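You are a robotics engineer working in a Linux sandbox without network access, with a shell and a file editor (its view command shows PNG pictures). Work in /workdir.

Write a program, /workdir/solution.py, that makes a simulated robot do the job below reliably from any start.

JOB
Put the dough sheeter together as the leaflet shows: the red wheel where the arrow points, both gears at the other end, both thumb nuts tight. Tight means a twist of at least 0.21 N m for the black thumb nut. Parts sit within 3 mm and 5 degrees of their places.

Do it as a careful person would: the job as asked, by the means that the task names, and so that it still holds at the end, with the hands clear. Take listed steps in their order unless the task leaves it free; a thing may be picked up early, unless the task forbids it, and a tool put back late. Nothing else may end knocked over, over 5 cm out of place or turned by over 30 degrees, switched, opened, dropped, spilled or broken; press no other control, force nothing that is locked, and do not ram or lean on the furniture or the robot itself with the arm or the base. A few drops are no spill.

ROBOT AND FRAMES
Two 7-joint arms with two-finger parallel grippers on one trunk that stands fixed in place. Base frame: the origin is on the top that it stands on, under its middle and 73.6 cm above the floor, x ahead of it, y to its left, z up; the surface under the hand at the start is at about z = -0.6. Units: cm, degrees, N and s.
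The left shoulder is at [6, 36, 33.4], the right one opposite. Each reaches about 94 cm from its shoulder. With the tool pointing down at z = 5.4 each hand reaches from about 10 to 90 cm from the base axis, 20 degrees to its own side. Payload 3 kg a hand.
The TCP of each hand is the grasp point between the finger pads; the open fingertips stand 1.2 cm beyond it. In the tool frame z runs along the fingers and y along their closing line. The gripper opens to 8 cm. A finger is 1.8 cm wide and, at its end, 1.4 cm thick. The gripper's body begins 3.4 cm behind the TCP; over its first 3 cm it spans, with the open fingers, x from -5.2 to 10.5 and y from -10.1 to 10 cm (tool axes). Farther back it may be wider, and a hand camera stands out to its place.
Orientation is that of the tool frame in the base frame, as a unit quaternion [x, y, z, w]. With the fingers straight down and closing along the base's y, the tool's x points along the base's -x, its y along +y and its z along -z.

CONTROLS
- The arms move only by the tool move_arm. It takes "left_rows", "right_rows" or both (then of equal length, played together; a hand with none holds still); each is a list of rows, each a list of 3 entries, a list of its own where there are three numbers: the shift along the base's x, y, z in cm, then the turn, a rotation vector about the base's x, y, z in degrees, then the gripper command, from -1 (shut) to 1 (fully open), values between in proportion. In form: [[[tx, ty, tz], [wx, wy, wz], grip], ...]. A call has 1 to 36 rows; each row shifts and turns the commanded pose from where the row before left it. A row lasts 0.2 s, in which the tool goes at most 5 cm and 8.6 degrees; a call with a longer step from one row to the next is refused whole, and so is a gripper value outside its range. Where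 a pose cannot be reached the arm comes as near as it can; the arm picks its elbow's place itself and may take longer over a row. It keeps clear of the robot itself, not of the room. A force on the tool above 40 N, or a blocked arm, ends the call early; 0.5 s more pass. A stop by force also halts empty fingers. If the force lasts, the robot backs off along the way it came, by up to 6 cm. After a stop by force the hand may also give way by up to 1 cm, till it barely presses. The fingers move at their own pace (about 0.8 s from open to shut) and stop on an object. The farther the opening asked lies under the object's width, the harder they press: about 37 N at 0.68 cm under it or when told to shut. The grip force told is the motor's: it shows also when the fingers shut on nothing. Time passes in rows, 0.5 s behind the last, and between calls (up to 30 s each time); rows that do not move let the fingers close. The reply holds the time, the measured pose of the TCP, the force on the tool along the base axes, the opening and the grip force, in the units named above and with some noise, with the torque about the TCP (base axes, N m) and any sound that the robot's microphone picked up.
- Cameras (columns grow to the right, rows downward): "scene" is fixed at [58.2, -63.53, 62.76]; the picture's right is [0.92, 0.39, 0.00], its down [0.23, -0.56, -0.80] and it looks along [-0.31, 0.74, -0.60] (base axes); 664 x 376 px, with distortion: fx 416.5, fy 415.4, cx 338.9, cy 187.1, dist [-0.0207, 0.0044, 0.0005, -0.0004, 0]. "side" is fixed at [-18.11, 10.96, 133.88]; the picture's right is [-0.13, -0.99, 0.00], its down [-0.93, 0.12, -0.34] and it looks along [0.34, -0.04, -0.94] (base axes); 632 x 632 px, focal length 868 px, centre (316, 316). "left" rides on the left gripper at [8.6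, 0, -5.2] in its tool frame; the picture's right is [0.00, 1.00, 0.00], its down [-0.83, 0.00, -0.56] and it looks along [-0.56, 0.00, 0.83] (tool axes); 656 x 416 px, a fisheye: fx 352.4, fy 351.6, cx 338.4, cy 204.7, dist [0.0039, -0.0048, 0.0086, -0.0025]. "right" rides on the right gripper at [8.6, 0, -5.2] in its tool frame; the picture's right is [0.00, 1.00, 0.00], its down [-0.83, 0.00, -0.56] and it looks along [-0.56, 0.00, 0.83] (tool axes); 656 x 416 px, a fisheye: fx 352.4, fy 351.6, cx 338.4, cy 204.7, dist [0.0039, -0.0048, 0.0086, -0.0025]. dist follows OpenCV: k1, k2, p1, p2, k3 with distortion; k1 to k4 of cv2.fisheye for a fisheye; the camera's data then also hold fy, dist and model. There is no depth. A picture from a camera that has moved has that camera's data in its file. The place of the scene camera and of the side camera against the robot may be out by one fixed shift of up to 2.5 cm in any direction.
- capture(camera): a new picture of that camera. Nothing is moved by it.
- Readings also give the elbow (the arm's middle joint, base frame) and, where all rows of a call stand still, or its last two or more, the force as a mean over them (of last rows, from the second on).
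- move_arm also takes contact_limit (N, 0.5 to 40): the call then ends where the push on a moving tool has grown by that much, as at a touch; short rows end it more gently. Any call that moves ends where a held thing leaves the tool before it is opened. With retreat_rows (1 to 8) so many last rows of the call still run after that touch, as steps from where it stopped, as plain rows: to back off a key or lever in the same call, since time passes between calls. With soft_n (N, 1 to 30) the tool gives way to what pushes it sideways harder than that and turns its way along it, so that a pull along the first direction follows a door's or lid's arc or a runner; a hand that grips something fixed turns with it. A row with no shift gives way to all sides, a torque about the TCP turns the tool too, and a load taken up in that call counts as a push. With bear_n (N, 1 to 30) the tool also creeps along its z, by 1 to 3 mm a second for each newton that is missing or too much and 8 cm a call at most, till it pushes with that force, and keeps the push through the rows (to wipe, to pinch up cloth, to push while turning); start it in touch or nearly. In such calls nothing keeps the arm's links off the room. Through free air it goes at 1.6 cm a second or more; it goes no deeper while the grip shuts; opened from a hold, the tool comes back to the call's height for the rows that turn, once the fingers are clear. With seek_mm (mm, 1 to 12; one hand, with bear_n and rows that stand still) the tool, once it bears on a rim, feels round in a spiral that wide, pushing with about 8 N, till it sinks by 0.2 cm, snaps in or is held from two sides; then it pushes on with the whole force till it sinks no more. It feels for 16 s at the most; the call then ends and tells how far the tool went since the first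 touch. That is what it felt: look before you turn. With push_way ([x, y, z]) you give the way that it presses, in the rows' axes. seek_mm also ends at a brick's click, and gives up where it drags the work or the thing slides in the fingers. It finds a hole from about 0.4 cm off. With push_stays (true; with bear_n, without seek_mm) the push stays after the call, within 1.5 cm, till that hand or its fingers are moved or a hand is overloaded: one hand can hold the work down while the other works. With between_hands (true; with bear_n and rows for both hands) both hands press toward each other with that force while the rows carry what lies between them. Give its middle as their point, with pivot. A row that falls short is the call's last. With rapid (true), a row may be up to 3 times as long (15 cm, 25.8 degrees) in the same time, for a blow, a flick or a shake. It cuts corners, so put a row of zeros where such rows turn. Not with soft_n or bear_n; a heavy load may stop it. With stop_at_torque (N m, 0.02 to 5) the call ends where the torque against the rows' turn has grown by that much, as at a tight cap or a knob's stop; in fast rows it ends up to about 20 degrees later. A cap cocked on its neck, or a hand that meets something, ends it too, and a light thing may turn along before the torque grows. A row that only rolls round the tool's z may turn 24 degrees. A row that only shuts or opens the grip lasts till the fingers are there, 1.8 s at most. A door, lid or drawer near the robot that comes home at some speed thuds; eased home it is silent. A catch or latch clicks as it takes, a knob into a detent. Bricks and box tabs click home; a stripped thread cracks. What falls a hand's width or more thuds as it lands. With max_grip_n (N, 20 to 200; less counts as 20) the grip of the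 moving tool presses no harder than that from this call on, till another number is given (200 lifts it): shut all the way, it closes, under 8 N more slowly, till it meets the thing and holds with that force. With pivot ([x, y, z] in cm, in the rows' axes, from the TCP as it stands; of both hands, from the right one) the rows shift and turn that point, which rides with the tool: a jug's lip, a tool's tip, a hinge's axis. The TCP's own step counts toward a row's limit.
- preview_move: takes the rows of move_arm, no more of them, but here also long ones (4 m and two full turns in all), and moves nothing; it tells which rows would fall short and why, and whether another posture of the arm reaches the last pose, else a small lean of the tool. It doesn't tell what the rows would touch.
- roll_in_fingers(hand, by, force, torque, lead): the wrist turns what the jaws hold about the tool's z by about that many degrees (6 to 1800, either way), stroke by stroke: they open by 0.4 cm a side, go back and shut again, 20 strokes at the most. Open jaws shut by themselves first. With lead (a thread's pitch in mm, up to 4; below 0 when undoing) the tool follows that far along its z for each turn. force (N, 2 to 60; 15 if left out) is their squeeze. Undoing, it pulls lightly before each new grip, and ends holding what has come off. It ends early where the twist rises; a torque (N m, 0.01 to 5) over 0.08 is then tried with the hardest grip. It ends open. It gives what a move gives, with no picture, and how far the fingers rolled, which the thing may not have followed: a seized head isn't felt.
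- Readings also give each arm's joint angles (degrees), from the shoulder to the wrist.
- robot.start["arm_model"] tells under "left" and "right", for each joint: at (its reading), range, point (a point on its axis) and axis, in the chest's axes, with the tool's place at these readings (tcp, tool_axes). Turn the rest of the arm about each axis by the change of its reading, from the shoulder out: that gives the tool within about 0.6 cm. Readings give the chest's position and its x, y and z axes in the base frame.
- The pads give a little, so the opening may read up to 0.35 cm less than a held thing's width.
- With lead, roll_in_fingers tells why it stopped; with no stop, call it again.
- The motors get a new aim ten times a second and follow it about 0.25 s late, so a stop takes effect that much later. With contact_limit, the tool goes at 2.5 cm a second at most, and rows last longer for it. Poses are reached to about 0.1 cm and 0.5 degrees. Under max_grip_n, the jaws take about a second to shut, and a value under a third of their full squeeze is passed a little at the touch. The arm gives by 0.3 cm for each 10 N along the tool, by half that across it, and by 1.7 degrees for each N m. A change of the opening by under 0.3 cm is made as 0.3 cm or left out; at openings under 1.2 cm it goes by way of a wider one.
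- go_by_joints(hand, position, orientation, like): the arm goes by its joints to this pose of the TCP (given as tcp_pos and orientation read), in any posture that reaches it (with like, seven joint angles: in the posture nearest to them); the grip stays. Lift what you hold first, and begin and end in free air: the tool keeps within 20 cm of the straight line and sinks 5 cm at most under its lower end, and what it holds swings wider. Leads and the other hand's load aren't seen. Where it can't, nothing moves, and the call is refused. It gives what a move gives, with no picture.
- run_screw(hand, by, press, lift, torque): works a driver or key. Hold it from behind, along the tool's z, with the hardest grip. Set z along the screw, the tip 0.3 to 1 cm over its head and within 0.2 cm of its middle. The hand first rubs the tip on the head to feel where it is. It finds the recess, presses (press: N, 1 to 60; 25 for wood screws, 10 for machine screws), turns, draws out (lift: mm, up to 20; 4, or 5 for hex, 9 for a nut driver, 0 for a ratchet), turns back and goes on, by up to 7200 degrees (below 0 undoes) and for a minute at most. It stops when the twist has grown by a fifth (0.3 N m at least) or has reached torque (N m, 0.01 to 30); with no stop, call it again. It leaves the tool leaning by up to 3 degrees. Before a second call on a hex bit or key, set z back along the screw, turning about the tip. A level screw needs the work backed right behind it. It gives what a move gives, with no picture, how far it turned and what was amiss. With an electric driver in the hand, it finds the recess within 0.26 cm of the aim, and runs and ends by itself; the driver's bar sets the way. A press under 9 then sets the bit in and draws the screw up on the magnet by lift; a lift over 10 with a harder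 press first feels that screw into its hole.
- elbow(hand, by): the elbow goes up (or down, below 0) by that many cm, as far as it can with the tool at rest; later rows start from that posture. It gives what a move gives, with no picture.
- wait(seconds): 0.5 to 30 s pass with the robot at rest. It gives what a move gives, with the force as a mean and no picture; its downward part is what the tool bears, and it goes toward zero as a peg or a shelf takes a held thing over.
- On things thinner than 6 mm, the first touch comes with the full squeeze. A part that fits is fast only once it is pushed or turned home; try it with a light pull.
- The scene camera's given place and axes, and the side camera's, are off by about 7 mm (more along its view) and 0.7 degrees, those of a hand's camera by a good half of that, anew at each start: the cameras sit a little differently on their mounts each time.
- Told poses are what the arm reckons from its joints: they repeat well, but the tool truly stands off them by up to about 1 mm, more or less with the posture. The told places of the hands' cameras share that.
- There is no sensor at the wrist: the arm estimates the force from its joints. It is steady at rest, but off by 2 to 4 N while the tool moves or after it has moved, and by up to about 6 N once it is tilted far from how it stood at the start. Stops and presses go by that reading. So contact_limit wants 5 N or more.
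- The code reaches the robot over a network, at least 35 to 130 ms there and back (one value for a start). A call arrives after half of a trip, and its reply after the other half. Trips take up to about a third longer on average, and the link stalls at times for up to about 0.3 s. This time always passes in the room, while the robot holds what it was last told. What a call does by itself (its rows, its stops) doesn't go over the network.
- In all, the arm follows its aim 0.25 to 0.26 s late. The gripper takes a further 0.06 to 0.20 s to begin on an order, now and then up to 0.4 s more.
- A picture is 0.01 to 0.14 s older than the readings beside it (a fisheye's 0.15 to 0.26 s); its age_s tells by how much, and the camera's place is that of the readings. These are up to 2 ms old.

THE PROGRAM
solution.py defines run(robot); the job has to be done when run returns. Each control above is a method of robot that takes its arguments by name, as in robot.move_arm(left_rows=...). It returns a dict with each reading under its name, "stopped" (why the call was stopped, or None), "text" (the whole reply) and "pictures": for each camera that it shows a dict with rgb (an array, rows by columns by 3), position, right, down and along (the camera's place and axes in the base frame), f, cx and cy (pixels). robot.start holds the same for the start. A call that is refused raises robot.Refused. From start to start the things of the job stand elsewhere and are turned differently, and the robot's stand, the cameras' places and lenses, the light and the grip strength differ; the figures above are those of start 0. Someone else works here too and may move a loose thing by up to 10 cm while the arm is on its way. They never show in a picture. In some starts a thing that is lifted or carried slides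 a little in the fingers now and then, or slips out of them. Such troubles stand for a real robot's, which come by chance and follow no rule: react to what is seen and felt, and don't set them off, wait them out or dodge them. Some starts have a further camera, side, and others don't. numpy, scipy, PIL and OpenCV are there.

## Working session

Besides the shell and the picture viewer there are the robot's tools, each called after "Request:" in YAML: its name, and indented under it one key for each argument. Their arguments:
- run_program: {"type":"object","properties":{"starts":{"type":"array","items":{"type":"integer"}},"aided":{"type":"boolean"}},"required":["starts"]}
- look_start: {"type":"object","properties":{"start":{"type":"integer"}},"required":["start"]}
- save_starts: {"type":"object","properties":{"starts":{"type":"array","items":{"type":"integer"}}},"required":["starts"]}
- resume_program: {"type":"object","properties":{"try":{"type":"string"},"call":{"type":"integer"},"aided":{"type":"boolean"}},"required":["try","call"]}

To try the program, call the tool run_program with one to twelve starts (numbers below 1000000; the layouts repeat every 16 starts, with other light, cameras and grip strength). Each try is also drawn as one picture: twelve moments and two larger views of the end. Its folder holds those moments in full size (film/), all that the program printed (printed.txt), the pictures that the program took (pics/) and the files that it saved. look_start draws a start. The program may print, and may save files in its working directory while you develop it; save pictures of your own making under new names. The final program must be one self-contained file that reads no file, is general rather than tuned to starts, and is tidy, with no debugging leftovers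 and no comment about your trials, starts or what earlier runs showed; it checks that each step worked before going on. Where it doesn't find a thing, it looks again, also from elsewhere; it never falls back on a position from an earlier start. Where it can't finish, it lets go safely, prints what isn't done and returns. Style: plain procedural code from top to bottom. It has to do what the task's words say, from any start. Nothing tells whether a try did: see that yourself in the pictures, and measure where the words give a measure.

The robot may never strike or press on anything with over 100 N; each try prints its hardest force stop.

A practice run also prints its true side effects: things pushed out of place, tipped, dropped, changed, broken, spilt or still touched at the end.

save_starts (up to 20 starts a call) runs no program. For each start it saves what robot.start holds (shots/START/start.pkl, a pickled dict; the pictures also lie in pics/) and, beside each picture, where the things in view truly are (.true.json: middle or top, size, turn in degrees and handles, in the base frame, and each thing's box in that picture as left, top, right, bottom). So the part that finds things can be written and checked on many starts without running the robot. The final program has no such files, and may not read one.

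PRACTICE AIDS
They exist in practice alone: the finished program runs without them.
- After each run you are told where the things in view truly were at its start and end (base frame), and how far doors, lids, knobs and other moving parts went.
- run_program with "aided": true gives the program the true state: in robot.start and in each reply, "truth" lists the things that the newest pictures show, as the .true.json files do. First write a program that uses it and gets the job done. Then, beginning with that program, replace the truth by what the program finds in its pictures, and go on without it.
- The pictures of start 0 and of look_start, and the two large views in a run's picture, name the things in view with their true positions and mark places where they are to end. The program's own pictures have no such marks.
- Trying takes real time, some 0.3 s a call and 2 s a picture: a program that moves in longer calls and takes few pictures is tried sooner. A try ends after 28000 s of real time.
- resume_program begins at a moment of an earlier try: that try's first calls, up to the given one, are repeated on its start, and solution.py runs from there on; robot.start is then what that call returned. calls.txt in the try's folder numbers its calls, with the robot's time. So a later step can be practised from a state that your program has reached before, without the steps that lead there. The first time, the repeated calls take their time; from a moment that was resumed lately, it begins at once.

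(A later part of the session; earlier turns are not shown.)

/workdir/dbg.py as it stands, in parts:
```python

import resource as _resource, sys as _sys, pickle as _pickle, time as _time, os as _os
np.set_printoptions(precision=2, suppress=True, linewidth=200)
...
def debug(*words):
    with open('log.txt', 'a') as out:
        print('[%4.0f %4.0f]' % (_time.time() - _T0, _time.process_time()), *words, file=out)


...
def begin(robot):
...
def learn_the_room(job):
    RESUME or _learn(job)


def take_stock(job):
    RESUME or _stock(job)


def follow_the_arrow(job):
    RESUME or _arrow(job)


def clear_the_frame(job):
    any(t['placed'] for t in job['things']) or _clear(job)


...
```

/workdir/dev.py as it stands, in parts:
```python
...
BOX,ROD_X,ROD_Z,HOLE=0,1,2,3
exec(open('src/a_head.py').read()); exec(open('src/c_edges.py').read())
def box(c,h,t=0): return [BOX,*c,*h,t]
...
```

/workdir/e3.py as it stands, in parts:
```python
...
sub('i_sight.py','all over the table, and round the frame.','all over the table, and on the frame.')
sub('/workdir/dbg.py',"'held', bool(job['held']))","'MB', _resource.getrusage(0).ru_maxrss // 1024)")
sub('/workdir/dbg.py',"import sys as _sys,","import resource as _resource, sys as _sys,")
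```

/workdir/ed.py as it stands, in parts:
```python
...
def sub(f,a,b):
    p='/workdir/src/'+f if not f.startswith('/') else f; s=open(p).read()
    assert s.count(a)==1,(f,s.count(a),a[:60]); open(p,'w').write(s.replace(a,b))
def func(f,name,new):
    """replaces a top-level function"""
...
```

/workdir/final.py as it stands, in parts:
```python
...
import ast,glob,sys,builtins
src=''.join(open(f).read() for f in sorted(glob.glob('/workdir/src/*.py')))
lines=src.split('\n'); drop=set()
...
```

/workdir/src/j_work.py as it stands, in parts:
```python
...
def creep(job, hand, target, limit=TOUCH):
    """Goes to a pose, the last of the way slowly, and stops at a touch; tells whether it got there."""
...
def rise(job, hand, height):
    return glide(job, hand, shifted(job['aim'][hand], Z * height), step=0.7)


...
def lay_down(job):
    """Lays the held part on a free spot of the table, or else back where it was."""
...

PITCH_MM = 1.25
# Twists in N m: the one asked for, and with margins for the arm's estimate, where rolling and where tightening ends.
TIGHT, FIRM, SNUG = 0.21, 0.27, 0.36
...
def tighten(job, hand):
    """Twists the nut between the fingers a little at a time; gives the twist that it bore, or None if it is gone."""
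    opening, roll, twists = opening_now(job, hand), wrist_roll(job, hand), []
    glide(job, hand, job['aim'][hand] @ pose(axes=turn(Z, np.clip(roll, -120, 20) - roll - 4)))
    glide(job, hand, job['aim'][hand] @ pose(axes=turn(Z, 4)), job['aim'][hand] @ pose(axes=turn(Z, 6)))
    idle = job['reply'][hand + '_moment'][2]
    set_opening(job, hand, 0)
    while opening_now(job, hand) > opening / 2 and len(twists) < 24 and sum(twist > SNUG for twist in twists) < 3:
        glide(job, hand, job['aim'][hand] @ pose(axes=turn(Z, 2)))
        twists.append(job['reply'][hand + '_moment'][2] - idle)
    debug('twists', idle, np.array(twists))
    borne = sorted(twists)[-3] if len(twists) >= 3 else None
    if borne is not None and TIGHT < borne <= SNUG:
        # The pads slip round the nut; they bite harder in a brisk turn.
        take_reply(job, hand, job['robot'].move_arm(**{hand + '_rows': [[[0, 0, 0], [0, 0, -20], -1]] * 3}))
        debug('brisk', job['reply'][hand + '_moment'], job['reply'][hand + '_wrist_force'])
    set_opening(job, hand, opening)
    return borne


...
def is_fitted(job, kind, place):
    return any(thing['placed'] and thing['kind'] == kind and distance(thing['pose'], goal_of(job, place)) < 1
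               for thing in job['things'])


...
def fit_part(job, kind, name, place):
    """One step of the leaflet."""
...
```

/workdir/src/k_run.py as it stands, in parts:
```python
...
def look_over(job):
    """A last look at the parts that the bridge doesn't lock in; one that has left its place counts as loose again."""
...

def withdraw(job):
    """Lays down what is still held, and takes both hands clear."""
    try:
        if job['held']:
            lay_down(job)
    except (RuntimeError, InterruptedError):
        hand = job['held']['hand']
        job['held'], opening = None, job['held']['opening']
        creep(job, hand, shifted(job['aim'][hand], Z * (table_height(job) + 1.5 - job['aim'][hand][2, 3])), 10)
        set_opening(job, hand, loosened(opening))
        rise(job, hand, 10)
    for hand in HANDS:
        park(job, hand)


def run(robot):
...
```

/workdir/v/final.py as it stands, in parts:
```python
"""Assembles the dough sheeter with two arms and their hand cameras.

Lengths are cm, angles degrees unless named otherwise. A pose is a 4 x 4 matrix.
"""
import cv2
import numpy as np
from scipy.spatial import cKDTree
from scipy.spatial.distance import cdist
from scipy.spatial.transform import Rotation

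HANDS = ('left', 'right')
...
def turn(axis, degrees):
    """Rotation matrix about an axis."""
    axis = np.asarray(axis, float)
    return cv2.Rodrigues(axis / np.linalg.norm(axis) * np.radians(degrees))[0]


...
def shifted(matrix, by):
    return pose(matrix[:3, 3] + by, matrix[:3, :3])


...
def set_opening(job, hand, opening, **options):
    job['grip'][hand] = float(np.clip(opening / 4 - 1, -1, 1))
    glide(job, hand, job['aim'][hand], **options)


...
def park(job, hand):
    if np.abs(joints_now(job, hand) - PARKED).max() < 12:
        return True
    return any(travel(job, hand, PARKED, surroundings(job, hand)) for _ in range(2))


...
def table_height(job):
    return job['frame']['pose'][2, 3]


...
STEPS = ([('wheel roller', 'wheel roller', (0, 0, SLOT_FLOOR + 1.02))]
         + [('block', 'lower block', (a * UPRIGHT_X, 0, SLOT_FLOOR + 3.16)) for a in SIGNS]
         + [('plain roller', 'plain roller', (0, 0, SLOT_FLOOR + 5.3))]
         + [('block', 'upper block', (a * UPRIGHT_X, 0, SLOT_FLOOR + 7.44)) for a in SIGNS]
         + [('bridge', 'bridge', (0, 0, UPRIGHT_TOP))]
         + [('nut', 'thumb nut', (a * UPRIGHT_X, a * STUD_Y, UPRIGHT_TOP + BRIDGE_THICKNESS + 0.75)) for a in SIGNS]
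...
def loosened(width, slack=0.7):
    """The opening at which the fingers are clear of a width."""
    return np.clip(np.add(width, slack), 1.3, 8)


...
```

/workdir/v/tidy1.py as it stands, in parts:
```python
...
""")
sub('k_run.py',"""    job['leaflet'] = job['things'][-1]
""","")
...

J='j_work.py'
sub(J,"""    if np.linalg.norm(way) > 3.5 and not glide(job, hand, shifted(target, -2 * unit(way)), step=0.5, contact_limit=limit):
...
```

```bash
cd /workdir && cat > v/tidy2.py <<'EOF'
import sys; sys.path.insert(0,'/workdir')
from ed import sub, func
J='j_work.py'
sub(J,"""PITCH_MM = 1.25
""","""PITCH_MM, WEAK_GRIP_N = 1.25, 26
""")
sub(J,"""    if borne is not None and TIGHT < borne <= SNUG:
        # The pads slip round the nut; they bite harder in a brisk turn.""",
"""    if borne and borne > TIGHT and (borne <= SNUG or job['reply'][hand + '_grasp_force'] < WEAK_GRIP_N):
        # Pads that slip round the nut bite harder in a brisk turn.""")
K='k_run.py'
func(K,'withdraw','''
def withdraw(job):
    """Lays down what is still held, if need be right under the hand, and takes both hands clear."""
    try:
        if job['held']:
            lay_down(job)
    except (RuntimeError, InterruptedError):
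        held, job['held'] = job['held'], None
        hand = held['hand']
        creep(job, hand, shifted(job['aim'][hand], Z * (table_height(job) + 1.5 - job['aim'][hand][2, 3])), 10)
        set_opening(job, hand, loosened(held['opening']))
        rise(job, hand, 10)
    for hand in HANDS:
        park(job, hand)
''')
func(K,'run','''
def assemble(job):
    learn_the_room(job)
    take_stock(job)
    follow_the_arrow(job)
    clear_the_frame(job)
    for step in STEPS:
        fit_part(job, *step)
    look_over(job)
    for step in STEPS:
        if step[0] == 'plate':
            fit_part(job, *step)


def run(robot):
    job = begin(robot)
    for stage in (assemble, withdraw):
        try:
            stage(job)
        except Exception as trouble:
            debug(_traceback.format_exc())
            print('Stopped: %s.' % trouble)
    undone = [name for kind, name, place in STEPS if not is_fitted(job, kind, place)]
    print('Not done: %s.' % ', '.join(undone) if undone else 'The dough sheeter is put together.')
''')
sub('a_head.py','''"""Assembles the dough sheeter with two arms and their hand cameras.

Lengths are cm, angles degrees unless named otherwise. A pose is a 4 x 4 matrix.
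"""''','''"""Assembles the dough sheeter with two arms and their hand cameras.

The hands survey the table. The frame and the loose parts are found by their colours, and pinned down by fitting their
shapes to the edges in the pictures. Then, in the leaflet's order, each part is looked at from nearby, taken, sighted in
over the frame, put in and looked at again; the thumb nuts are run down and their twist is tested. A part that has been
moved or has slipped is looked for anew, and one that lies badly is first laid elsewhere.

Lengths are cm, angles degrees unless named otherwise. A pose is a 4 x 4 matrix.
"""''')
sub('/workdir/dbg.py',"import resource as _resource,","import traceback as _traceback, resource as _resource,")
EOF
python3 v/tidy2.py && python3 final.py && tail -50 solution.py && grep -nE "debug|_sys|checkpoint|open\(|pickle|truth|start [0-9]" solution.py; cat runs/034_start47/printed.txt; tail -3 runs/034_start47/calls.txt; ls runs/034_start47/film runs/034_start47/pics | tail -22
```

```text
lines 2600 unused set()
long 0 over130 0
        job['frame']['pose'] = job['frame']['pose'] @ pose(axes=turn(Z, 180))


def look_over(job):
    """A last look at the parts that the bridge doesn't lock in; one that has left its place counts as loose again."""
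    views = [view for hand in HANDS for view in look_round(job, hand, job['frame'], 3, 27)]
    for thing in job['things']:
        if thing['placed'] and thing['kind'] in ENTRIES:
            at, share = fit_thing(job, views, thing, thing['pose'], (0.15, 0.15, 0.4, 2, 2, 2))
            if share < 0.38 or distance(at, thing['pose']) > 0.3:
                seated(job, hands_for(job, at[:3, 3])[0], thing)


def withdraw(job):
    """Lays down what is still held, if need be right under the hand, and takes both hands clear."""
    try:
        if job['held']:
            lay_down(job)
    except (RuntimeError, InterruptedError):
        held, job['held'] = job['held'], None
        hand = held['hand']
        creep(job, hand, shifted(job['aim'][hand], Z * (table_height(job) + 1.5 - job['aim'][hand][2, 3])), 10)
        set_opening(job, hand, loosened(held['opening']))
        rise(job, hand, 10)
    for hand in HANDS:
        park(job, hand)


def assemble(job):
    learn_the_room(job)
    take_stock(job)
    follow_the_arrow(job)
    clear_the_frame(job)
    for step in STEPS:
        fit_part(job, *step)
    look_over(job)
    for step in STEPS:
        if step[0] == 'plate':
            fit_part(job, *step)


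def run(robot):
    job = begin(robot)
    for stage in (assemble, withdraw):
        try:
            stage(job)
        except Exception as trouble:
            print('Stopped: %s.' % trouble)
    undone = [name for kind, name, place in STEPS if not is_fitted(job, kind, place)]
    print('Not done: %s.' % ', '.join(undone) if undone else 'The dough sheeter is put together.')
The block slipped out of the fingers; looking for it.
The dough sheeter is put together.
632 1456.5 s capture
633 1461.6 s go_by_joints
634 1461.7 s capture
667_left.json
667_left.png
673_left.json
673_left.png
677_left.json
677_left.png
680_left.json
680_left.png
682_left.json
682_left.png
684_left.json
684_left.png
686_left.json
686_left.png
689_right.json
689_right.png
691_right.json
691_right.png
694_right.json
694_right.png
696_scene.json
696_scene.png
```

```bash
cd /workdir && cat > v/tidy3.py <<'EOF'
import sys; sys.path.insert(0,'/workdir')
from ed import sub, func
K='k_run.py'
func(K,'assemble','')
func(K,'run','''
def run(robot):
    job = begin(robot)
    try:
        learn_the_room(job)
        take_stock(job)
        follow_the_arrow(job)
        clear_the_frame(job)
        for kind, name, place in STEPS:
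            fit_part(job, kind, name, place)
        look_over(job)
        for kind, name, place in STEPS:
            if kind == 'plate':
                fit_part(job, kind, name, place)
    except Exception as trouble:
        debug(_traceback.format_exc())
        print('Stopped: %s.' % trouble)
    try:
        withdraw(job)
    except robot.Refused as trouble:
        print('The hands could not be taken clear: %s.' % trouble)
    undone = [name for kind, name, place in STEPS if not is_fitted(job, kind, place)]
    print('Not done: %s.' % ', '.join(undone) if undone else 'The dough sheeter is put together.')
''')
EOF
python3 v/tidy3.py && python3 final.py && python3 -c "
import solution; print(solution.run)" && tail -42 solution.py && df -h /workdir | tail -1 && cp solution.py v/final_A.py
```

```text
lines 2599 unused set()
long 0 over130 0
<function run at 0x7fbcef6f72e0>
        if thing['placed'] and thing['kind'] in ENTRIES:
            at, share = fit_thing(job, views, thing, thing['pose'], (0.15, 0.15, 0.4, 2, 2, 2))
            if share < 0.38 or distance(at, thing['pose']) > 0.3:
                seated(job, hands_for(job, at[:3, 3])[0], thing)


def withdraw(job):
    """Lays down what is still held, if need be right under the hand, and takes both hands clear."""
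    try:
        if job['held']:
            lay_down(job)
    except (RuntimeError, InterruptedError):
        held, job['held'] = job['held'], None
        hand = held['hand']
        creep(job, hand, shifted(job['aim'][hand], Z * (table_height(job) + 1.5 - job['aim'][hand][2, 3])), 10)
        set_opening(job, hand, loosened(held['opening']))
        rise(job, hand, 10)
    for hand in HANDS:
        park(job, hand)


def run(robot):
    job = begin(robot)
    try:
        learn_the_room(job)
        take_stock(job)
        follow_the_arrow(job)
        clear_the_frame(job)
        for kind, name, place in STEPS:
            fit_part(job, kind, name, place)
        look_over(job)
        for kind, name, place in STEPS:
            if kind == 'plate':
                fit_part(job, kind, name, place)
    except Exception as trouble:
        print('Stopped: %s.' % trouble)
    try:
        withdraw(job)
    except robot.Refused as trouble:
        print('The hands could not be taken clear: %s.' % trouble)
    undone = [name for kind, name, place in STEPS if not is_fitted(job, kind, place)]
    print('Not done: %s.' % ', '.join(undone) if undone else 'The dough sheeter is put together.')
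/dev/vda        252G   26G   57G  31% /
```

Request:
run_program:
  starts: [57,58,59,60,61,62,63,64,65,66]

```text
start 57: the program ran to its end; ended at 1509 s after 712 calls; force stops 0; side effects: none; picture: runs/037_start57/film.png
truly, at the start (base frame, cm): wheel roller middle [21.8, -17.9, 3.0], turned 177.0 degrees; plain roller middle [36.8, -14.7, 4.5], turned -87.0 degrees; brass block middle [24.1, 22.8, 0.7], turned 57.0 degrees; brass block middle [19.2, 35.2, 1.8], turned -77.0 degrees; brass block middle [15.6, 16.8, 0.7], turned 34.0 degrees; brass block middle [56.4, 40.4, 0.7], turned 180.0 degrees; green bridge middle [31.8, 43.6, 2.9], turned 115.0 degrees; white feed plate middle [43.0, 38.7, 0.8], turned -89.0 degrees; white feed plate middle [54.8, -20.6, 0.8], turned 149.0 degrees; black thumb nut middle [22.5, 28.1, 1.4], turned 88.0 degrees; black thumb nut middle [41.2, 26.0, 0.4], turned -7.0 degrees; sheeter parts board middle [25.4, 38.9, 0.6], turned -84.0 degrees; leaflet middle [59.1, 12.1, 12.6], turned -84.0 degrees; roller rest middle [32.3, -15.6, 2.2], turned -87.0 degrees
truly, at the end (base frame, cm): wheel roller middle [31.5, 7.9, 5.2], turned -84.0 degrees; plain roller middle [31.4, 10.1, 9.4], turned -84.0 degrees; brass block middle [30.7, 16.6, 7.3], turned -84.0 degrees; brass block middle [30.7, 16.6, 11.5], turned -85.0 degrees; brass block middle [32.1, 2.1, 7.3], turned -85.0 degrees; brass block middle [32.1, 2.2, 11.5], turned -84.0 degrees; green bridge middle [31.4, 9.4, 14.1], turned 96.0 degrees; white feed plate middle [25.4, 8.9, 7.7], turned -84.0 degrees; white feed plate middle [37.5, 9.9, 7.7], turned -84.0 degrees; black thumb nut middle [28.6, 16.4, 14.2], turned -26.0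 degrees; black thumb nut middle [34.2, 2.4, 14.2], turned 41.0 degrees
The plate slipped out of the fingers; looking for it.
The dough sheeter is put together.

start 58: the program ran to its end; ended at 1614 s after 688 calls; force stops 0; side effects: none; picture: runs/037_start58/film.png
truly, at the start (base frame, cm): wheel roller middle [14.2, -16.8, 2.3], turned -176.0 degrees; plain roller middle [41.1, -17.2, 4.4], turned -110.0 degrees; brass block middle [46.4, 50.7, 0.4], turned -150.0 degrees; brass block middle [15.5, 21.5, 0.3], turned 153.0 degrees; brass block middle [32.3, 60.8, 0.3], turned -3.0 degrees; brass block middle [34.4, 5.0, 1.2], turned -58.0 degrees; green bridge middle [44.5, 22.3, 1.4], turned 122.0 degrees; white feed plate middle [51.8, 42.2, 0.4], turned -95.0 degrees; white feed plate middle [14.0, 8.0, 0.4], turned 31.0 degrees; black thumb nut middle [36.2, 55.4, 0.4], turned 143.0 degrees; black thumb nut middle [36.1, 41.7, 1.0], turned -118.0 degrees; leaflet middle [61.5, 13.7, 11.9], turned -94.0 degrees; sheeter parts board middle [33.1, 42.3, 0.1], turned -94.0 degrees; roller rest middle [36.2, -16.2, 1.9], turned -110.0 degrees
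truly, at the end (base frame, cm): wheel roller middle [33.6, 14.1, 5.0], turned -94.0 degrees; plain roller middle [33.8, 16.4, 9.5], turned -94.0 degrees; brass block middle [33.1, 8.0, 11.7], turned 86.0 degrees; brass block middle [34.2, 23.4, 7.3], turned -94.0 degrees; brass block middle [34.3, 23.3, 11.7], turned -94.0 degrees; brass block middle [33.1, 8.0, 7.3], turned 86.0 degrees; green bridge middle [33.6, 15.8, 14.5], turned 86.0 degrees; white feed plate middle [40.1, 15.2, 7.7], turned 86.0 degrees; white feed plate middle [27.3, 16.1, 7.7], turned 86.0 degrees; black thumb nut middle [35.4, 7.8, 14.7], turned -29.0 degrees; black thumb nut middle [32.1, 23.5, 14.7], turned 54.0 degrees
The dough sheeter is put together.

start 59: the program ran to its end; ended at 1505 s after 706 calls; force stops 0; side effects: none; picture: runs/037_start59/film.png
truly, at the start (base frame, cm): wheel roller middle [5.1, -17.8, 3.2], turned 153.0 degrees; plain roller middle [22.2, -16.6, 4.7], turned -74.0 degrees; brass block middle [20.7, 29.8, 1.0], turned -11.0 degrees; brass block middle [20.9, 41.0, 1.0], turned 61.0 degrees; brass block middle [19.8, 9.3, 1.0], turned -23.0 degrees; brass block middle [14.6, 14.0, 1.0], turned 16.0 degrees; green bridge middle [44.8, 12.4, 2.1], turned -62.0 degrees; white feed plate middle [55.6, 27.9, 1.1], turned 11.0 degrees; white feed plate middle [48.9, -4.5, 1.1], turned 84.0 degrees; black thumb nut middle [42.4, 33.2, 1.7], turned -18.0 degrees; black thumb nut middle [27.4, 21.9, 1.6], turned 164.0 degrees; leaflet middle [63.4, 0.1, 13.2], turned -93.0 degrees; sheeter parts board middle [35.9, 30.2, 0.8], turned -94.0 degrees
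truly, at the end (base frame, cm): wheel roller middle [35.5, 0.1, 5.3], turned -93.0 degrees; plain roller middle [35.7, 2.1, 9.4], turned -93.0 degrees; brass block middle [35.3, -5.6, 11.4], turned -93.0 degrees; brass block middle [36.0, 8.5, 11.4], turned -93.0 degrees; brass block middle [35.9, 8.5, 7.3], turned -93.0 degrees; brass block middle [35.2, -5.6, 7.3], turned -93.0 degrees; green bridge middle [35.7, 1.5, 14.0], turned -93.0 degrees; white feed plate middle [41.5, 1.1, 7.7], turned -93.0 degrees; white feed plate middle [29.7, 1.7, 7.7], turned 87.0 degrees; black thumb nut middle [37.3, -5.7, 14.1], turned -43.0 degrees; black thumb nut middle [33.9, 8.6, 14.1], turned 156.0 degrees
The nut slipped out of the fingers; looking for it.
The dough sheeter is put together.

start 60: the program ran to its end; ended at 1452 s after 613 calls; force stops 0; side effects: none; picture: runs/037_start60/film.png
truly, at the start (base frame, cm): wheel roller middle [17.0, -19.7, 2.8], turned 141.0 degrees; plain roller middle [36.7, -27.3, 4.3], turned -79.0 degrees; brass block middle [28.2, 41.4, 0.6], turned -113.0 degrees; brass block middle [16.3, 1.1, 0.6], turned 162.0 degrees; brass block middle [11.0, 22.3, 0.6], turned 26.0 degrees; brass block middle [22.3, 29.3, 1.5], turned 154.0 degrees; green bridge middle [38.8, 20.7, 2.6], turned -92.0 degrees; white feed plate middle [50.4, 26.0, 0.7], turned -34.0 degrees; white feed plate middle [54.8, -38.1, 0.7], turned 159.0 degrees; black thumb nut middle [27.0, 19.0, 1.2], turned 156.0 degrees; black thumb nut middle [36.8, 8.6, 0.3], turned -105.0 degrees; leaflet middle [57.8, -2.0, 12.1], turned -82.0 degrees; roller rest middle [32.5, -28.8, 2.0], turned -79.0 degrees; sheeter parts board middle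 [30.8, 23.3, 0.4], turned -85.0 degrees
truly, at the end (base frame, cm): wheel roller middle [35.7, -4.3, 4.8], turned -85.0 degrees; plain roller middle [35.5, -2.2, 8.9], turned -85.0 degrees; brass block middle [36.1, -9.9, 10.9], turned -85.0 degrees; brass block middle [35.0, 4.0, 6.9], turned 96.0 degrees; brass block middle [36.2, -9.9, 6.9], turned -85.0 degrees; brass block middle [35.0, 4.0, 10.9], turned 95.0 degrees; green bridge middle [35.6, -2.8, 13.4], turned -85.0 degrees; white feed plate middle [29.8, -3.4, 7.3], turned 95.0 degrees; white feed plate middle [41.3, -2.4, 7.3], turned -85.0 degrees; black thumb nut middle [33.0, 3.8, 13.5], turned -168.0 degrees; black thumb nut middle [38.1, -9.7, 13.5], turned 37.0 degrees
The dough sheeter is put together.

start 61: the program ran to its end; ended at 1240 s after 564 calls; force stops 0; side effects: none; picture: runs/037_start61/film.png
truly, at the start (base frame, cm): wheel roller middle [47.7, -8.5, 2.3], turned 86.0 degrees; plain roller middle [36.7, -25.4, 4.1], turned -103.0 degrees; brass block middle [31.0, 24.4, 1.6], turned -167.0 degrees; brass block middle [48.3, 4.8, 0.6], turned -80.0 degrees; brass block middle [19.6, 2.0, 0.6], turned 69.0 degrees; brass block middle [57.3, 29.8, 0.6], turned -121.0 degrees; green bridge middle [42.5, 24.4, 2.7], turned -75.0 degrees; white feed plate middle [17.0, 45.0, 0.7], turned -50.0 degrees; white feed plate middle [20.6, -7.1, 0.7], turned 127.0 degrees; black thumb nut middle [45.2, 42.8, 0.2], turned -151.0 degrees; black thumb nut middle [27.1, 31.3, 1.3], turned 33.0 degrees; leaflet middle [62.5, 0.1, 13.0], turned -92.0 degrees; sheeter parts board middle [34.5, 27.1, 0.5], turned -90.0 degrees; roller rest middle [32.5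, -25.1, 1.9], turned -103.0 degrees
truly, at the end (base frame, cm): wheel roller middle [34.6, -0.2, 4.7], turned -92.0 degrees; plain roller middle [34.7, 1.7, 8.5], turned -92.0 degrees; brass block middle [34.9, 7.7, 10.5], turned 88.0 degrees; brass block middle [34.9, 7.8, 6.6], turned 88.0 degrees; brass block middle [34.4, -5.7, 6.6], turned 89.0 degrees; brass block middle [34.4, -5.7, 10.5], turned -92.0 degrees; green bridge middle [34.7, 1.0, 12.9], turned -92.0 degrees; white feed plate middle [40.3, 0.8, 7.0], turned -92.0 degrees; white feed plate middle [29.0, 1.2, 7.0], turned -92.0 degrees; black thumb nut middle [36.3, -5.7, 13.0], turned 59.0 degrees; black thumb nut middle [33.0, 7.8, 13.0], turned -116.0 degrees
The dough sheeter is put together.

start 62: the program ran to its end; ended at 1302 s after 608 calls; force stops 0; side effects: none; picture: runs/037_start62/film.png
truly, at the start (base frame, cm): wheel roller middle [16.9, -5.9, 2.1], turned -120.0 degrees; plain roller middle [29.7, -15.8, 4.1], turned -110.0 degrees; brass block middle [21.8, 25.9, 0.4], turned -87.0 degrees; brass block middle [19.3, 19.7, 0.4], turned -30.0 degrees; brass block middle [10.7, 21.2, 0.4], turned 18.0 degrees; brass block middle [46.4, 17.7, 0.4], turned 110.0 degrees; green bridge middle [39.8, 45.6, 2.4], turned -65.0 degrees; white feed plate middle [54.3, 46.0, 0.5], turned -18.0 degrees; white feed plate middle [41.7, -15.2, 0.5], turned -90.0 degrees; black thumb nut middle [33.0, 56.7, 0.4], turned 79.0 degrees; black thumb nut middle [35.5, 35.9, 1.0], turned -81.0 degrees; leaflet middle [61.2, 15.1, 12.0], turned -87.0 degrees; sheeter parts board middle [31.6, 42.9, 0.2], turned -69.0 degrees
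truly, at the end (base frame, cm): wheel roller middle [33.5, 12.2, 4.7], turned -87.0 degrees; plain roller middle [33.4, 14.2, 8.8], turned -87.0 degrees; brass block middle [33.0, 20.6, 6.7], turned -87.0 degrees; brass block middle [33.0, 20.6, 10.8], turned -87.0 degrees; brass block middle [33.8, 6.5, 10.8], turned -87.0 degrees; brass block middle [33.8, 6.5, 6.7], turned -87.0 degrees; green bridge middle [33.4, 13.6, 13.4], turned -87.0 degrees; white feed plate middle [39.3, 14.0, 7.1], turned -87.0 degrees; white feed plate middle [27.5, 13.3, 7.1], turned -87.0 degrees; black thumb nut middle [35.8, 6.7, 13.5], turned 58.0 degrees; black thumb nut middle [31.0, 20.5, 13.5], turned 94.0 degrees
The dough sheeter is put together.

start 63: the program ran to its end; ended at 1591 s after 678 calls; force stops 0; side effects: none; picture: runs/037_start63/film.png
truly, at the start (base frame, cm): wheel roller middle [35.1, -28.5, 4.5], turned -65.0 degrees; plain roller middle [42.7, -22.6, 4.5], turned -65.0 degrees; brass block middle [29.6, 49.9, 0.8], turned -13.0 degrees; brass block middle [35.0, 2.1, 1.4], turned -25.0 degrees; brass block middle [19.7, 15.8, 0.6], turned -153.0 degrees; brass block middle [46.6, 5.2, 0.6], turned 75.0 degrees; green bridge middle [32.7, 27.3, 2.3], turned -107.0 degrees; white feed plate middle [52.4, 38.9, 0.7], turned 160.0 degrees; white feed plate middle [13.2, -12.3, 0.7], turned 77.0 degrees; black thumb nut middle [37.7, 43.1, 1.1], turned 52.0 degrees; black thumb nut middle [26.7, 32.5, 1.1], turned 77.0 degrees; leaflet middle [60.7, 6.6, 12.2], turned -88.0 degrees; sheeter parts board middle [29.1, 36.3, 0.3], turned -103.0 degrees
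truly, at the end (base frame, cm): wheel roller middle [32.9, 4.2, 5.1], turned -88.0 degrees; plain roller middle [32.9, 6.4, 9.5], turned -88.0 degrees; brass block middle [32.6, 13.1, 11.7], turned -88.0 degrees; brass block middle [33.1, -1.9, 11.7], turned 91.0 degrees; brass block middle [32.6, 13.2, 7.3], turned 92.0 degrees; brass block middle [33.1, -1.9, 7.3], turned 92.0 degrees; green bridge middle [32.9, 5.8, 14.4], turned 93.0 degrees; white feed plate middle [26.6, 5.4, 7.8], turned -88.0 degrees; white feed plate middle [10.6, -12.0, 2.3], turned 83.0 degrees; black thumb nut middle [35.3, -1.8, 14.6], turned 179.0 degrees; black thumb nut middle [30.5, 13.1, 14.6], turned 86.0 degrees
The plate slipped out of the fingers; looking for it.
Stopped: the feed plate was not found.
Not done: feed plate.

start 64: the program ran to its end; ended at 2002 s after 897 calls; force stops 0; side effects: none; picture: runs/037_start64/film.png
truly, at the start (base frame, cm): wheel roller middle [13.4, -9.2, 2.4], turned 93.0 degrees; plain roller middle [33.8, -24.1, 4.4], turned -96.0 degrees; brass block middle [41.0, 18.8, 1.6], turned 91.0 degrees; brass block middle [27.7, 6.9, 1.3], turned -144.0 degrees; brass block middle [18.6, 8.8, 0.5], turned 43.0 degrees; brass block middle [35.3, -3.7, 1.3], turned 33.0 degrees; green bridge middle [39.4, 32.2, 2.7], turned 90.0 degrees; white feed plate middle [46.4, -2.6, 0.6], turned 83.0 degrees; white feed plate middle [44.2, -19.1, 0.6], turned -78.0 degrees; black thumb nut middle [3.6, 21.1, 0.2], turned 140.0 degrees; black thumb nut middle [28.9, 19.2, 1.2], turned -11.0 degrees; leaflet middle [60.9, -2.7, 12.3], turned -91.0 degrees; sheeter parts board middle [33.7, 29.1, 0.4], turned -82.0 degrees
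truly, at the end (base frame, cm): wheel roller middle [33.1, -0.9, 5.0], turned -91.0 degrees; plain roller middle [33.1, 1.2, 9.2], turned -91.0 degrees; brass block middle [33.2, 7.7, 7.1], turned 89.0 degrees; brass block middle [33.0, -6.8, 11.3], turned -91.0 degrees; brass block middle [33.0, -6.9, 7.1], turned 89.0 degrees; brass block middle [33.2, 7.7, 11.3], turned 89.0 degrees; green bridge middle [33.1, 0.4, 13.9], turned 89.0 degrees; white feed plate middle [27.0, 0.6, 7.5], turned -90.0 degrees; white feed plate middle [39.1, 0.4, 7.5], turned 89.0 degrees; black thumb nut middle [35.0, -6.9, 14.1], turned 52.0 degrees; black thumb nut middle [31.1, 7.7, 14.1], turned 93.0 degrees
The block slipped out of the fingers; looking for it.
The block slipped out of the fingers; looking for it.
The block slipped out of the fingers; looking for it.
The dough sheeter is put together.

start 65: the program ran to its end; ended at 1336 s after 627 calls; force stops 0; side effects: none; picture: runs/037_start65/film.png
truly, at the start (base frame, cm): wheel roller middle [27.0, -20.5, 2.8], turned 173.0 degrees; plain roller middle [29.5, -40.4, 4.7], turned -120.0 degrees; brass block middle [38.8, 31.6, 2.0], turned -149.0 degrees; brass block middle [24.7, 19.0, 2.0], turned -36.0 degrees; brass block middle [17.1, -5.7, 1.0], turned 6.0 degrees; brass block middle [14.2, 3.9, 1.0], turned -116.0 degrees; green bridge middle [35.4, 19.0, 3.0], turned 62.0 degrees; white feed plate middle [58.3, 20.7, 1.1], turned 78.0 degrees; white feed plate middle [43.2, -36.3, 1.1], turned -124.0 degrees; black thumb nut middle [28.6, 26.3, 1.6], turned 77.0 degrees; black thumb nut middle [49.4, -0.1, 0.7], turned 170.0 degrees; leaflet middle [62.7, -11.5, 13.4],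 turned -92.0 degrees; sheeter parts board middle [29.1, 21.9, 0.8], turned -103.0 degrees
truly, at the end (base frame, cm): wheel roller middle [35.5, -10.0, 5.2], turned -93.0 degrees; plain roller middle [35.6, -7.9, 9.2], turned -93.0 degrees; brass block middle [35.9, -1.7, 11.2], turned -93.0 degrees; brass block middle [35.1, -15.4, 11.2], turned -93.0 degrees; brass block middle [35.9, -1.7, 7.2], turned 87.0 degrees; brass block middle [35.1, -15.5, 7.2], turned 87.0 degrees; green bridge middle [35.5, -8.6, 13.7], turned -93.0 degrees; white feed plate middle [41.3, -8.9, 7.6], turned 87.0 degrees; white feed plate middle [29.8, -8.3, 7.6], turned -93.0 degrees; black thumb nut middle [37.1, -15.6, 13.8], turned 150.0 degrees; black thumb nut middle [33.9, -1.7, 13.8], turned -32.0 degrees
The dough sheeter is put together.

start 66: the program ran to its end; ended at 1629 s after 737 calls; force stops 0; side effects: none; picture: runs/037_start66/film.png
truly, at the start (base frame, cm): wheel roller middle [22.1, -14.5, 3.0], turned -13.0 degrees; plain roller middle [30.1, -32.9, 4.5], turned -68.0 degrees; brass block middle [36.7, 6.8, 0.7], turned -147.0 degrees; brass block middle [22.5, 4.6, 0.7], turned 124.0 degrees; brass block middle [22.8, -0.2, 0.7], turned 0.0 degrees; brass block middle [37.6, -2.3, 1.5], turned -106.0 degrees; green bridge middle [15.0, 7.6, 1.0], turned 88.0 degrees; white feed plate middle [56.3, 20.8, 0.8], turned 134.0 degrees; white feed plate middle [53.9, -38.7, 0.8], turned 17.0 degrees; black thumb nut middle [46.7, 20.5, 0.4], turned 154.0 degrees; black thumb nut middle [46.8, 7.6, 0.4], turned -91.0 degrees; leaflet middle [63.1, -6.5, 13.0], turned -90.0 degrees; roller rest middle [26.1, -35.2, 2.1],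 turned -68.0 degrees
truly, at the end (base frame, cm): wheel roller middle [35.2, -7.8, 5.1], turned -90.0 degrees; plain roller middle [35.3, -5.8, 9.2], turned -90.0 degrees; brass block middle [35.3, 0.7, 11.3], turned -90.0 degrees; brass block middle [35.2, 0.7, 7.2], turned -90.0 degrees; brass block middle [35.2, -13.7, 7.2], turned 90.0 degrees; brass block middle [35.2, -13.7, 11.3], turned 90.0 degrees; green bridge middle [35.2, -6.5, 13.9], turned 90.0 degrees; white feed plate middle [29.3, -6.5, 7.6], turned -90.0 degrees; white feed plate middle [41.2, -6.4, 7.6], turned -90.0 degrees; black thumb nut middle [37.3, -13.7, 14.0], turned -155.0 degrees; black thumb nut middle [33.2, 0.7, 14.0], turned 46.0 degrees
The dough sheeter is put together.
```

```bash
cd /workdir && ls runs/037_start63/pics | grep png | tail -60 | tr '\n' ' '; cat runs/037_start63/pics/$(ls runs/037_start63/pics | grep json | tail -1); cat mont.py; grep -n "" runs/037_start63/calls.txt | sed -n '575,625p' | tr '\n' ';'
```

```text
561_left.png 563_left.png 565_left.png 567_left.png 572_left.png 575_left.png 581_left.png 587_left.png 591_left.png 597_left.png 601_left.png 604_right.png 606_right.png 608_right.png 610_right.png 612_right.png 614_right.png 617_left.png 619_left.png 621_left.png 623_left.png 625_left.png 627_left.png 629_left.png 631_left.png 635_left.png 638_left.png 641_right.png 643_right.png 645_right.png 648_right.png 651_left.png 653_left.png 656_left.png 660_left.png 666_left.png 671_left.png 674_left.png 682_left.png 684_left.png 687_right.png 689_right.png 691_right.png 693_right.png 695_right.png 697_right.png 700_left.png 702_left.png 704_left.png 706_left.png 708_left.png 710_left.png 713_left.png 715_left.png 718_left.png 721_left.png 725_right.png 727_right.png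 730_right.png 733_right.png {"position": [48.39, 15.44, 22.49], "right": [0.5052, -0.863, -0.0064], "down": [-0.5589, -0.3328, 0.7595], "along": [-0.6576, -0.3802, -0.6505], "f": 352.4, "cx": 338.4, "cy": 204.7, "fy": 351.6, "dist": [0.0039, -0.0048, 0.0086, -0.0025], "model": "fisheye", "age_s": 0.203}import sys,cv2,numpy as np
def mont(files,out,cols,scale=1):
    ims=[cv2.imread(f) for f in files]
    h=max(i.shape[0] for i in ims);w=max(i.shape[1] for i in ims)
    rows=(len(ims)+cols-1)//cols
    M=np.zeros((rows*h,cols*w,3),np.uint8)
    for k,i in enumerate(ims):
        i=i.copy(); cv2.putText(i,files[k][-34:],(3,14),0,0.45,(0,255,255),1)
        M[k//cols*h:k//cols*h+i.shape[0],k%cols*w:k%cols*w+i.shape[1]]=i
    if scale!=1: M=cv2.resize(M,None,fx=scale,fy=scale,interpolation=cv2.INTER_AREA if scale<1 else cv2.INTER_CUBIC)
    cv2.imwrite(out,M)
if __name__=='__main__':
    mont(sys.argv[4:],sys.argv[1],int(sys.argv[2]),float(sys.argv[3]))
575:575 1351.1 s go_by_joints;576:576 1351.2 s capture;577:577 1355.1 s go_by_joints;578:578 1355.1 s capture;579:579 1358.9 s go_by_joints;580:580 1362.4 s go_by_joints;581:581 1362.5 s capture;582:582 1366.0 s go_by_joints;583:583 1369.4 s go_by_joints;584:584 1369.5 s capture;585:585 1372.1 s go_by_joints;586:586 1374.6 s go_by_joints;587:587 1374.7 s capture;588:588 1379.2 s go_by_joints;589:589 1379.3 s capture;590:590 1381.2 s go_by_joints;591:591 1381.3 s capture;592:592 1382.4 s go_by_joints;593:593 1384.5 s go_by_joints;594:594 1384.5 s capture;595:595 1419.9 s go_by_joints;596:596 1422.0 s go_by_joints;597:597 1422.1 s capture;598:598 1426.7 s go_by_joints;599:599 1426.8 s capture;600:600 1428.9 s go_by_joints;601:601 1429.8 s move_arm;602:602 1429.9 s capture;603:603 1431.5 s move_arm;604:604 1434.1 s move_arm;605:605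 1434.2 s capture;606:606 1434.9 s move_arm;607:607 1438.5 s move_arm;608:608 1439.7 s move_arm;609:609 1441.3 s move_arm;610:610 1443.9 s move_arm;611:611 1444.0 s capture;612:612 1445.5 s go_by_joints;613:613 1448.7 s go_by_joints;614:614 1451.8 s go_by_joints;615:615 1452.8 s go_by_joints;616:616 1452.9 s capture;617:617 1457.2 s move_arm;618:618 1459.8 s move_arm;619:619 1459.8 s capture;620:620 1460.7 s move_arm;621:621 1461.4 s move_arm;622:622 1462.2 s move_arm;623:623 1464.2 s move_arm;624:624 1465.7 s move_arm;625:625 1469.8 s move_arm;
```

View /workdir/runs/037_start63/film.png

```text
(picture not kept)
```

```bash
cd /workdir; ls; wc -l src/*.py; cmp solution.py v/final_A.py && echo same
```

```text
__pycache__
an.sh
build.sh
cal0.pkl
dbg.py
dev.py
e1.py
e10.py
e2.py
e3.py
e4.py
e5.py
e6.py
e7.py
e8.py
e9.py
ed.py
fake.py
final.py
frames.pkl
kin.py
lg.sh
lib0.py
mont.py
off.py
pics
pk.py
rooms.pkl
rs.py
runs
rv.py
shots
solution.py
src
src_ctx10
src_ctx11
src_ctx4
src_ctx5
src_ctx6
src_ctx7
src_ctx8
src_ctx9
start0
sv.py
t1.py
t10.py
t11.py
t12.py
t13.py
t14.py
t15.py
t16.py
t17.py
t18.py
t19.py
t2.py
t20.py
t21.py
t22.py
t23.py
t24.py
t25.py
t26.py
t27.py
t28.py
t29.py
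t3.py
t30.py
t31.py
t32.py
t33.py
t34.py
t35.py
t36.py
t37.py
t38.py
t39.py
t4.py
t40.py
t41.py
t42.py
t43.py
t44.py
t45.py
t46.py
t47.py
t48.py
t49.py
t5.py
t50.py
t51.py
t52.py
t53.py
t54.py
t55.py
t56.py
t57.py
t58.py
t59.py
t6.py
t7.py
t8.py
t9.py
t_survey.py
test_go.py
tr.py
v
x_clear.py
x_guard.py
x_guard2.py
x_nut.py
x_nut2.py
x_nut3.py
x_nut4.py
x_nut5.py
x_nut6.py
x_nut7.py
    84 src/a_head.py
   119 src/b_models.py
   208 src/c_edges.py
   102 src/d_arm.py
   341 src/e_motion.py
   225 src/f_find.py
   138 src/g_room.py
   141 src/h_parts.py
   513 src/i_a_grips.py
   188 src/i_sight.py
   471 src/j_work.py
   113 src/k_run.py
  2643 total
same
```

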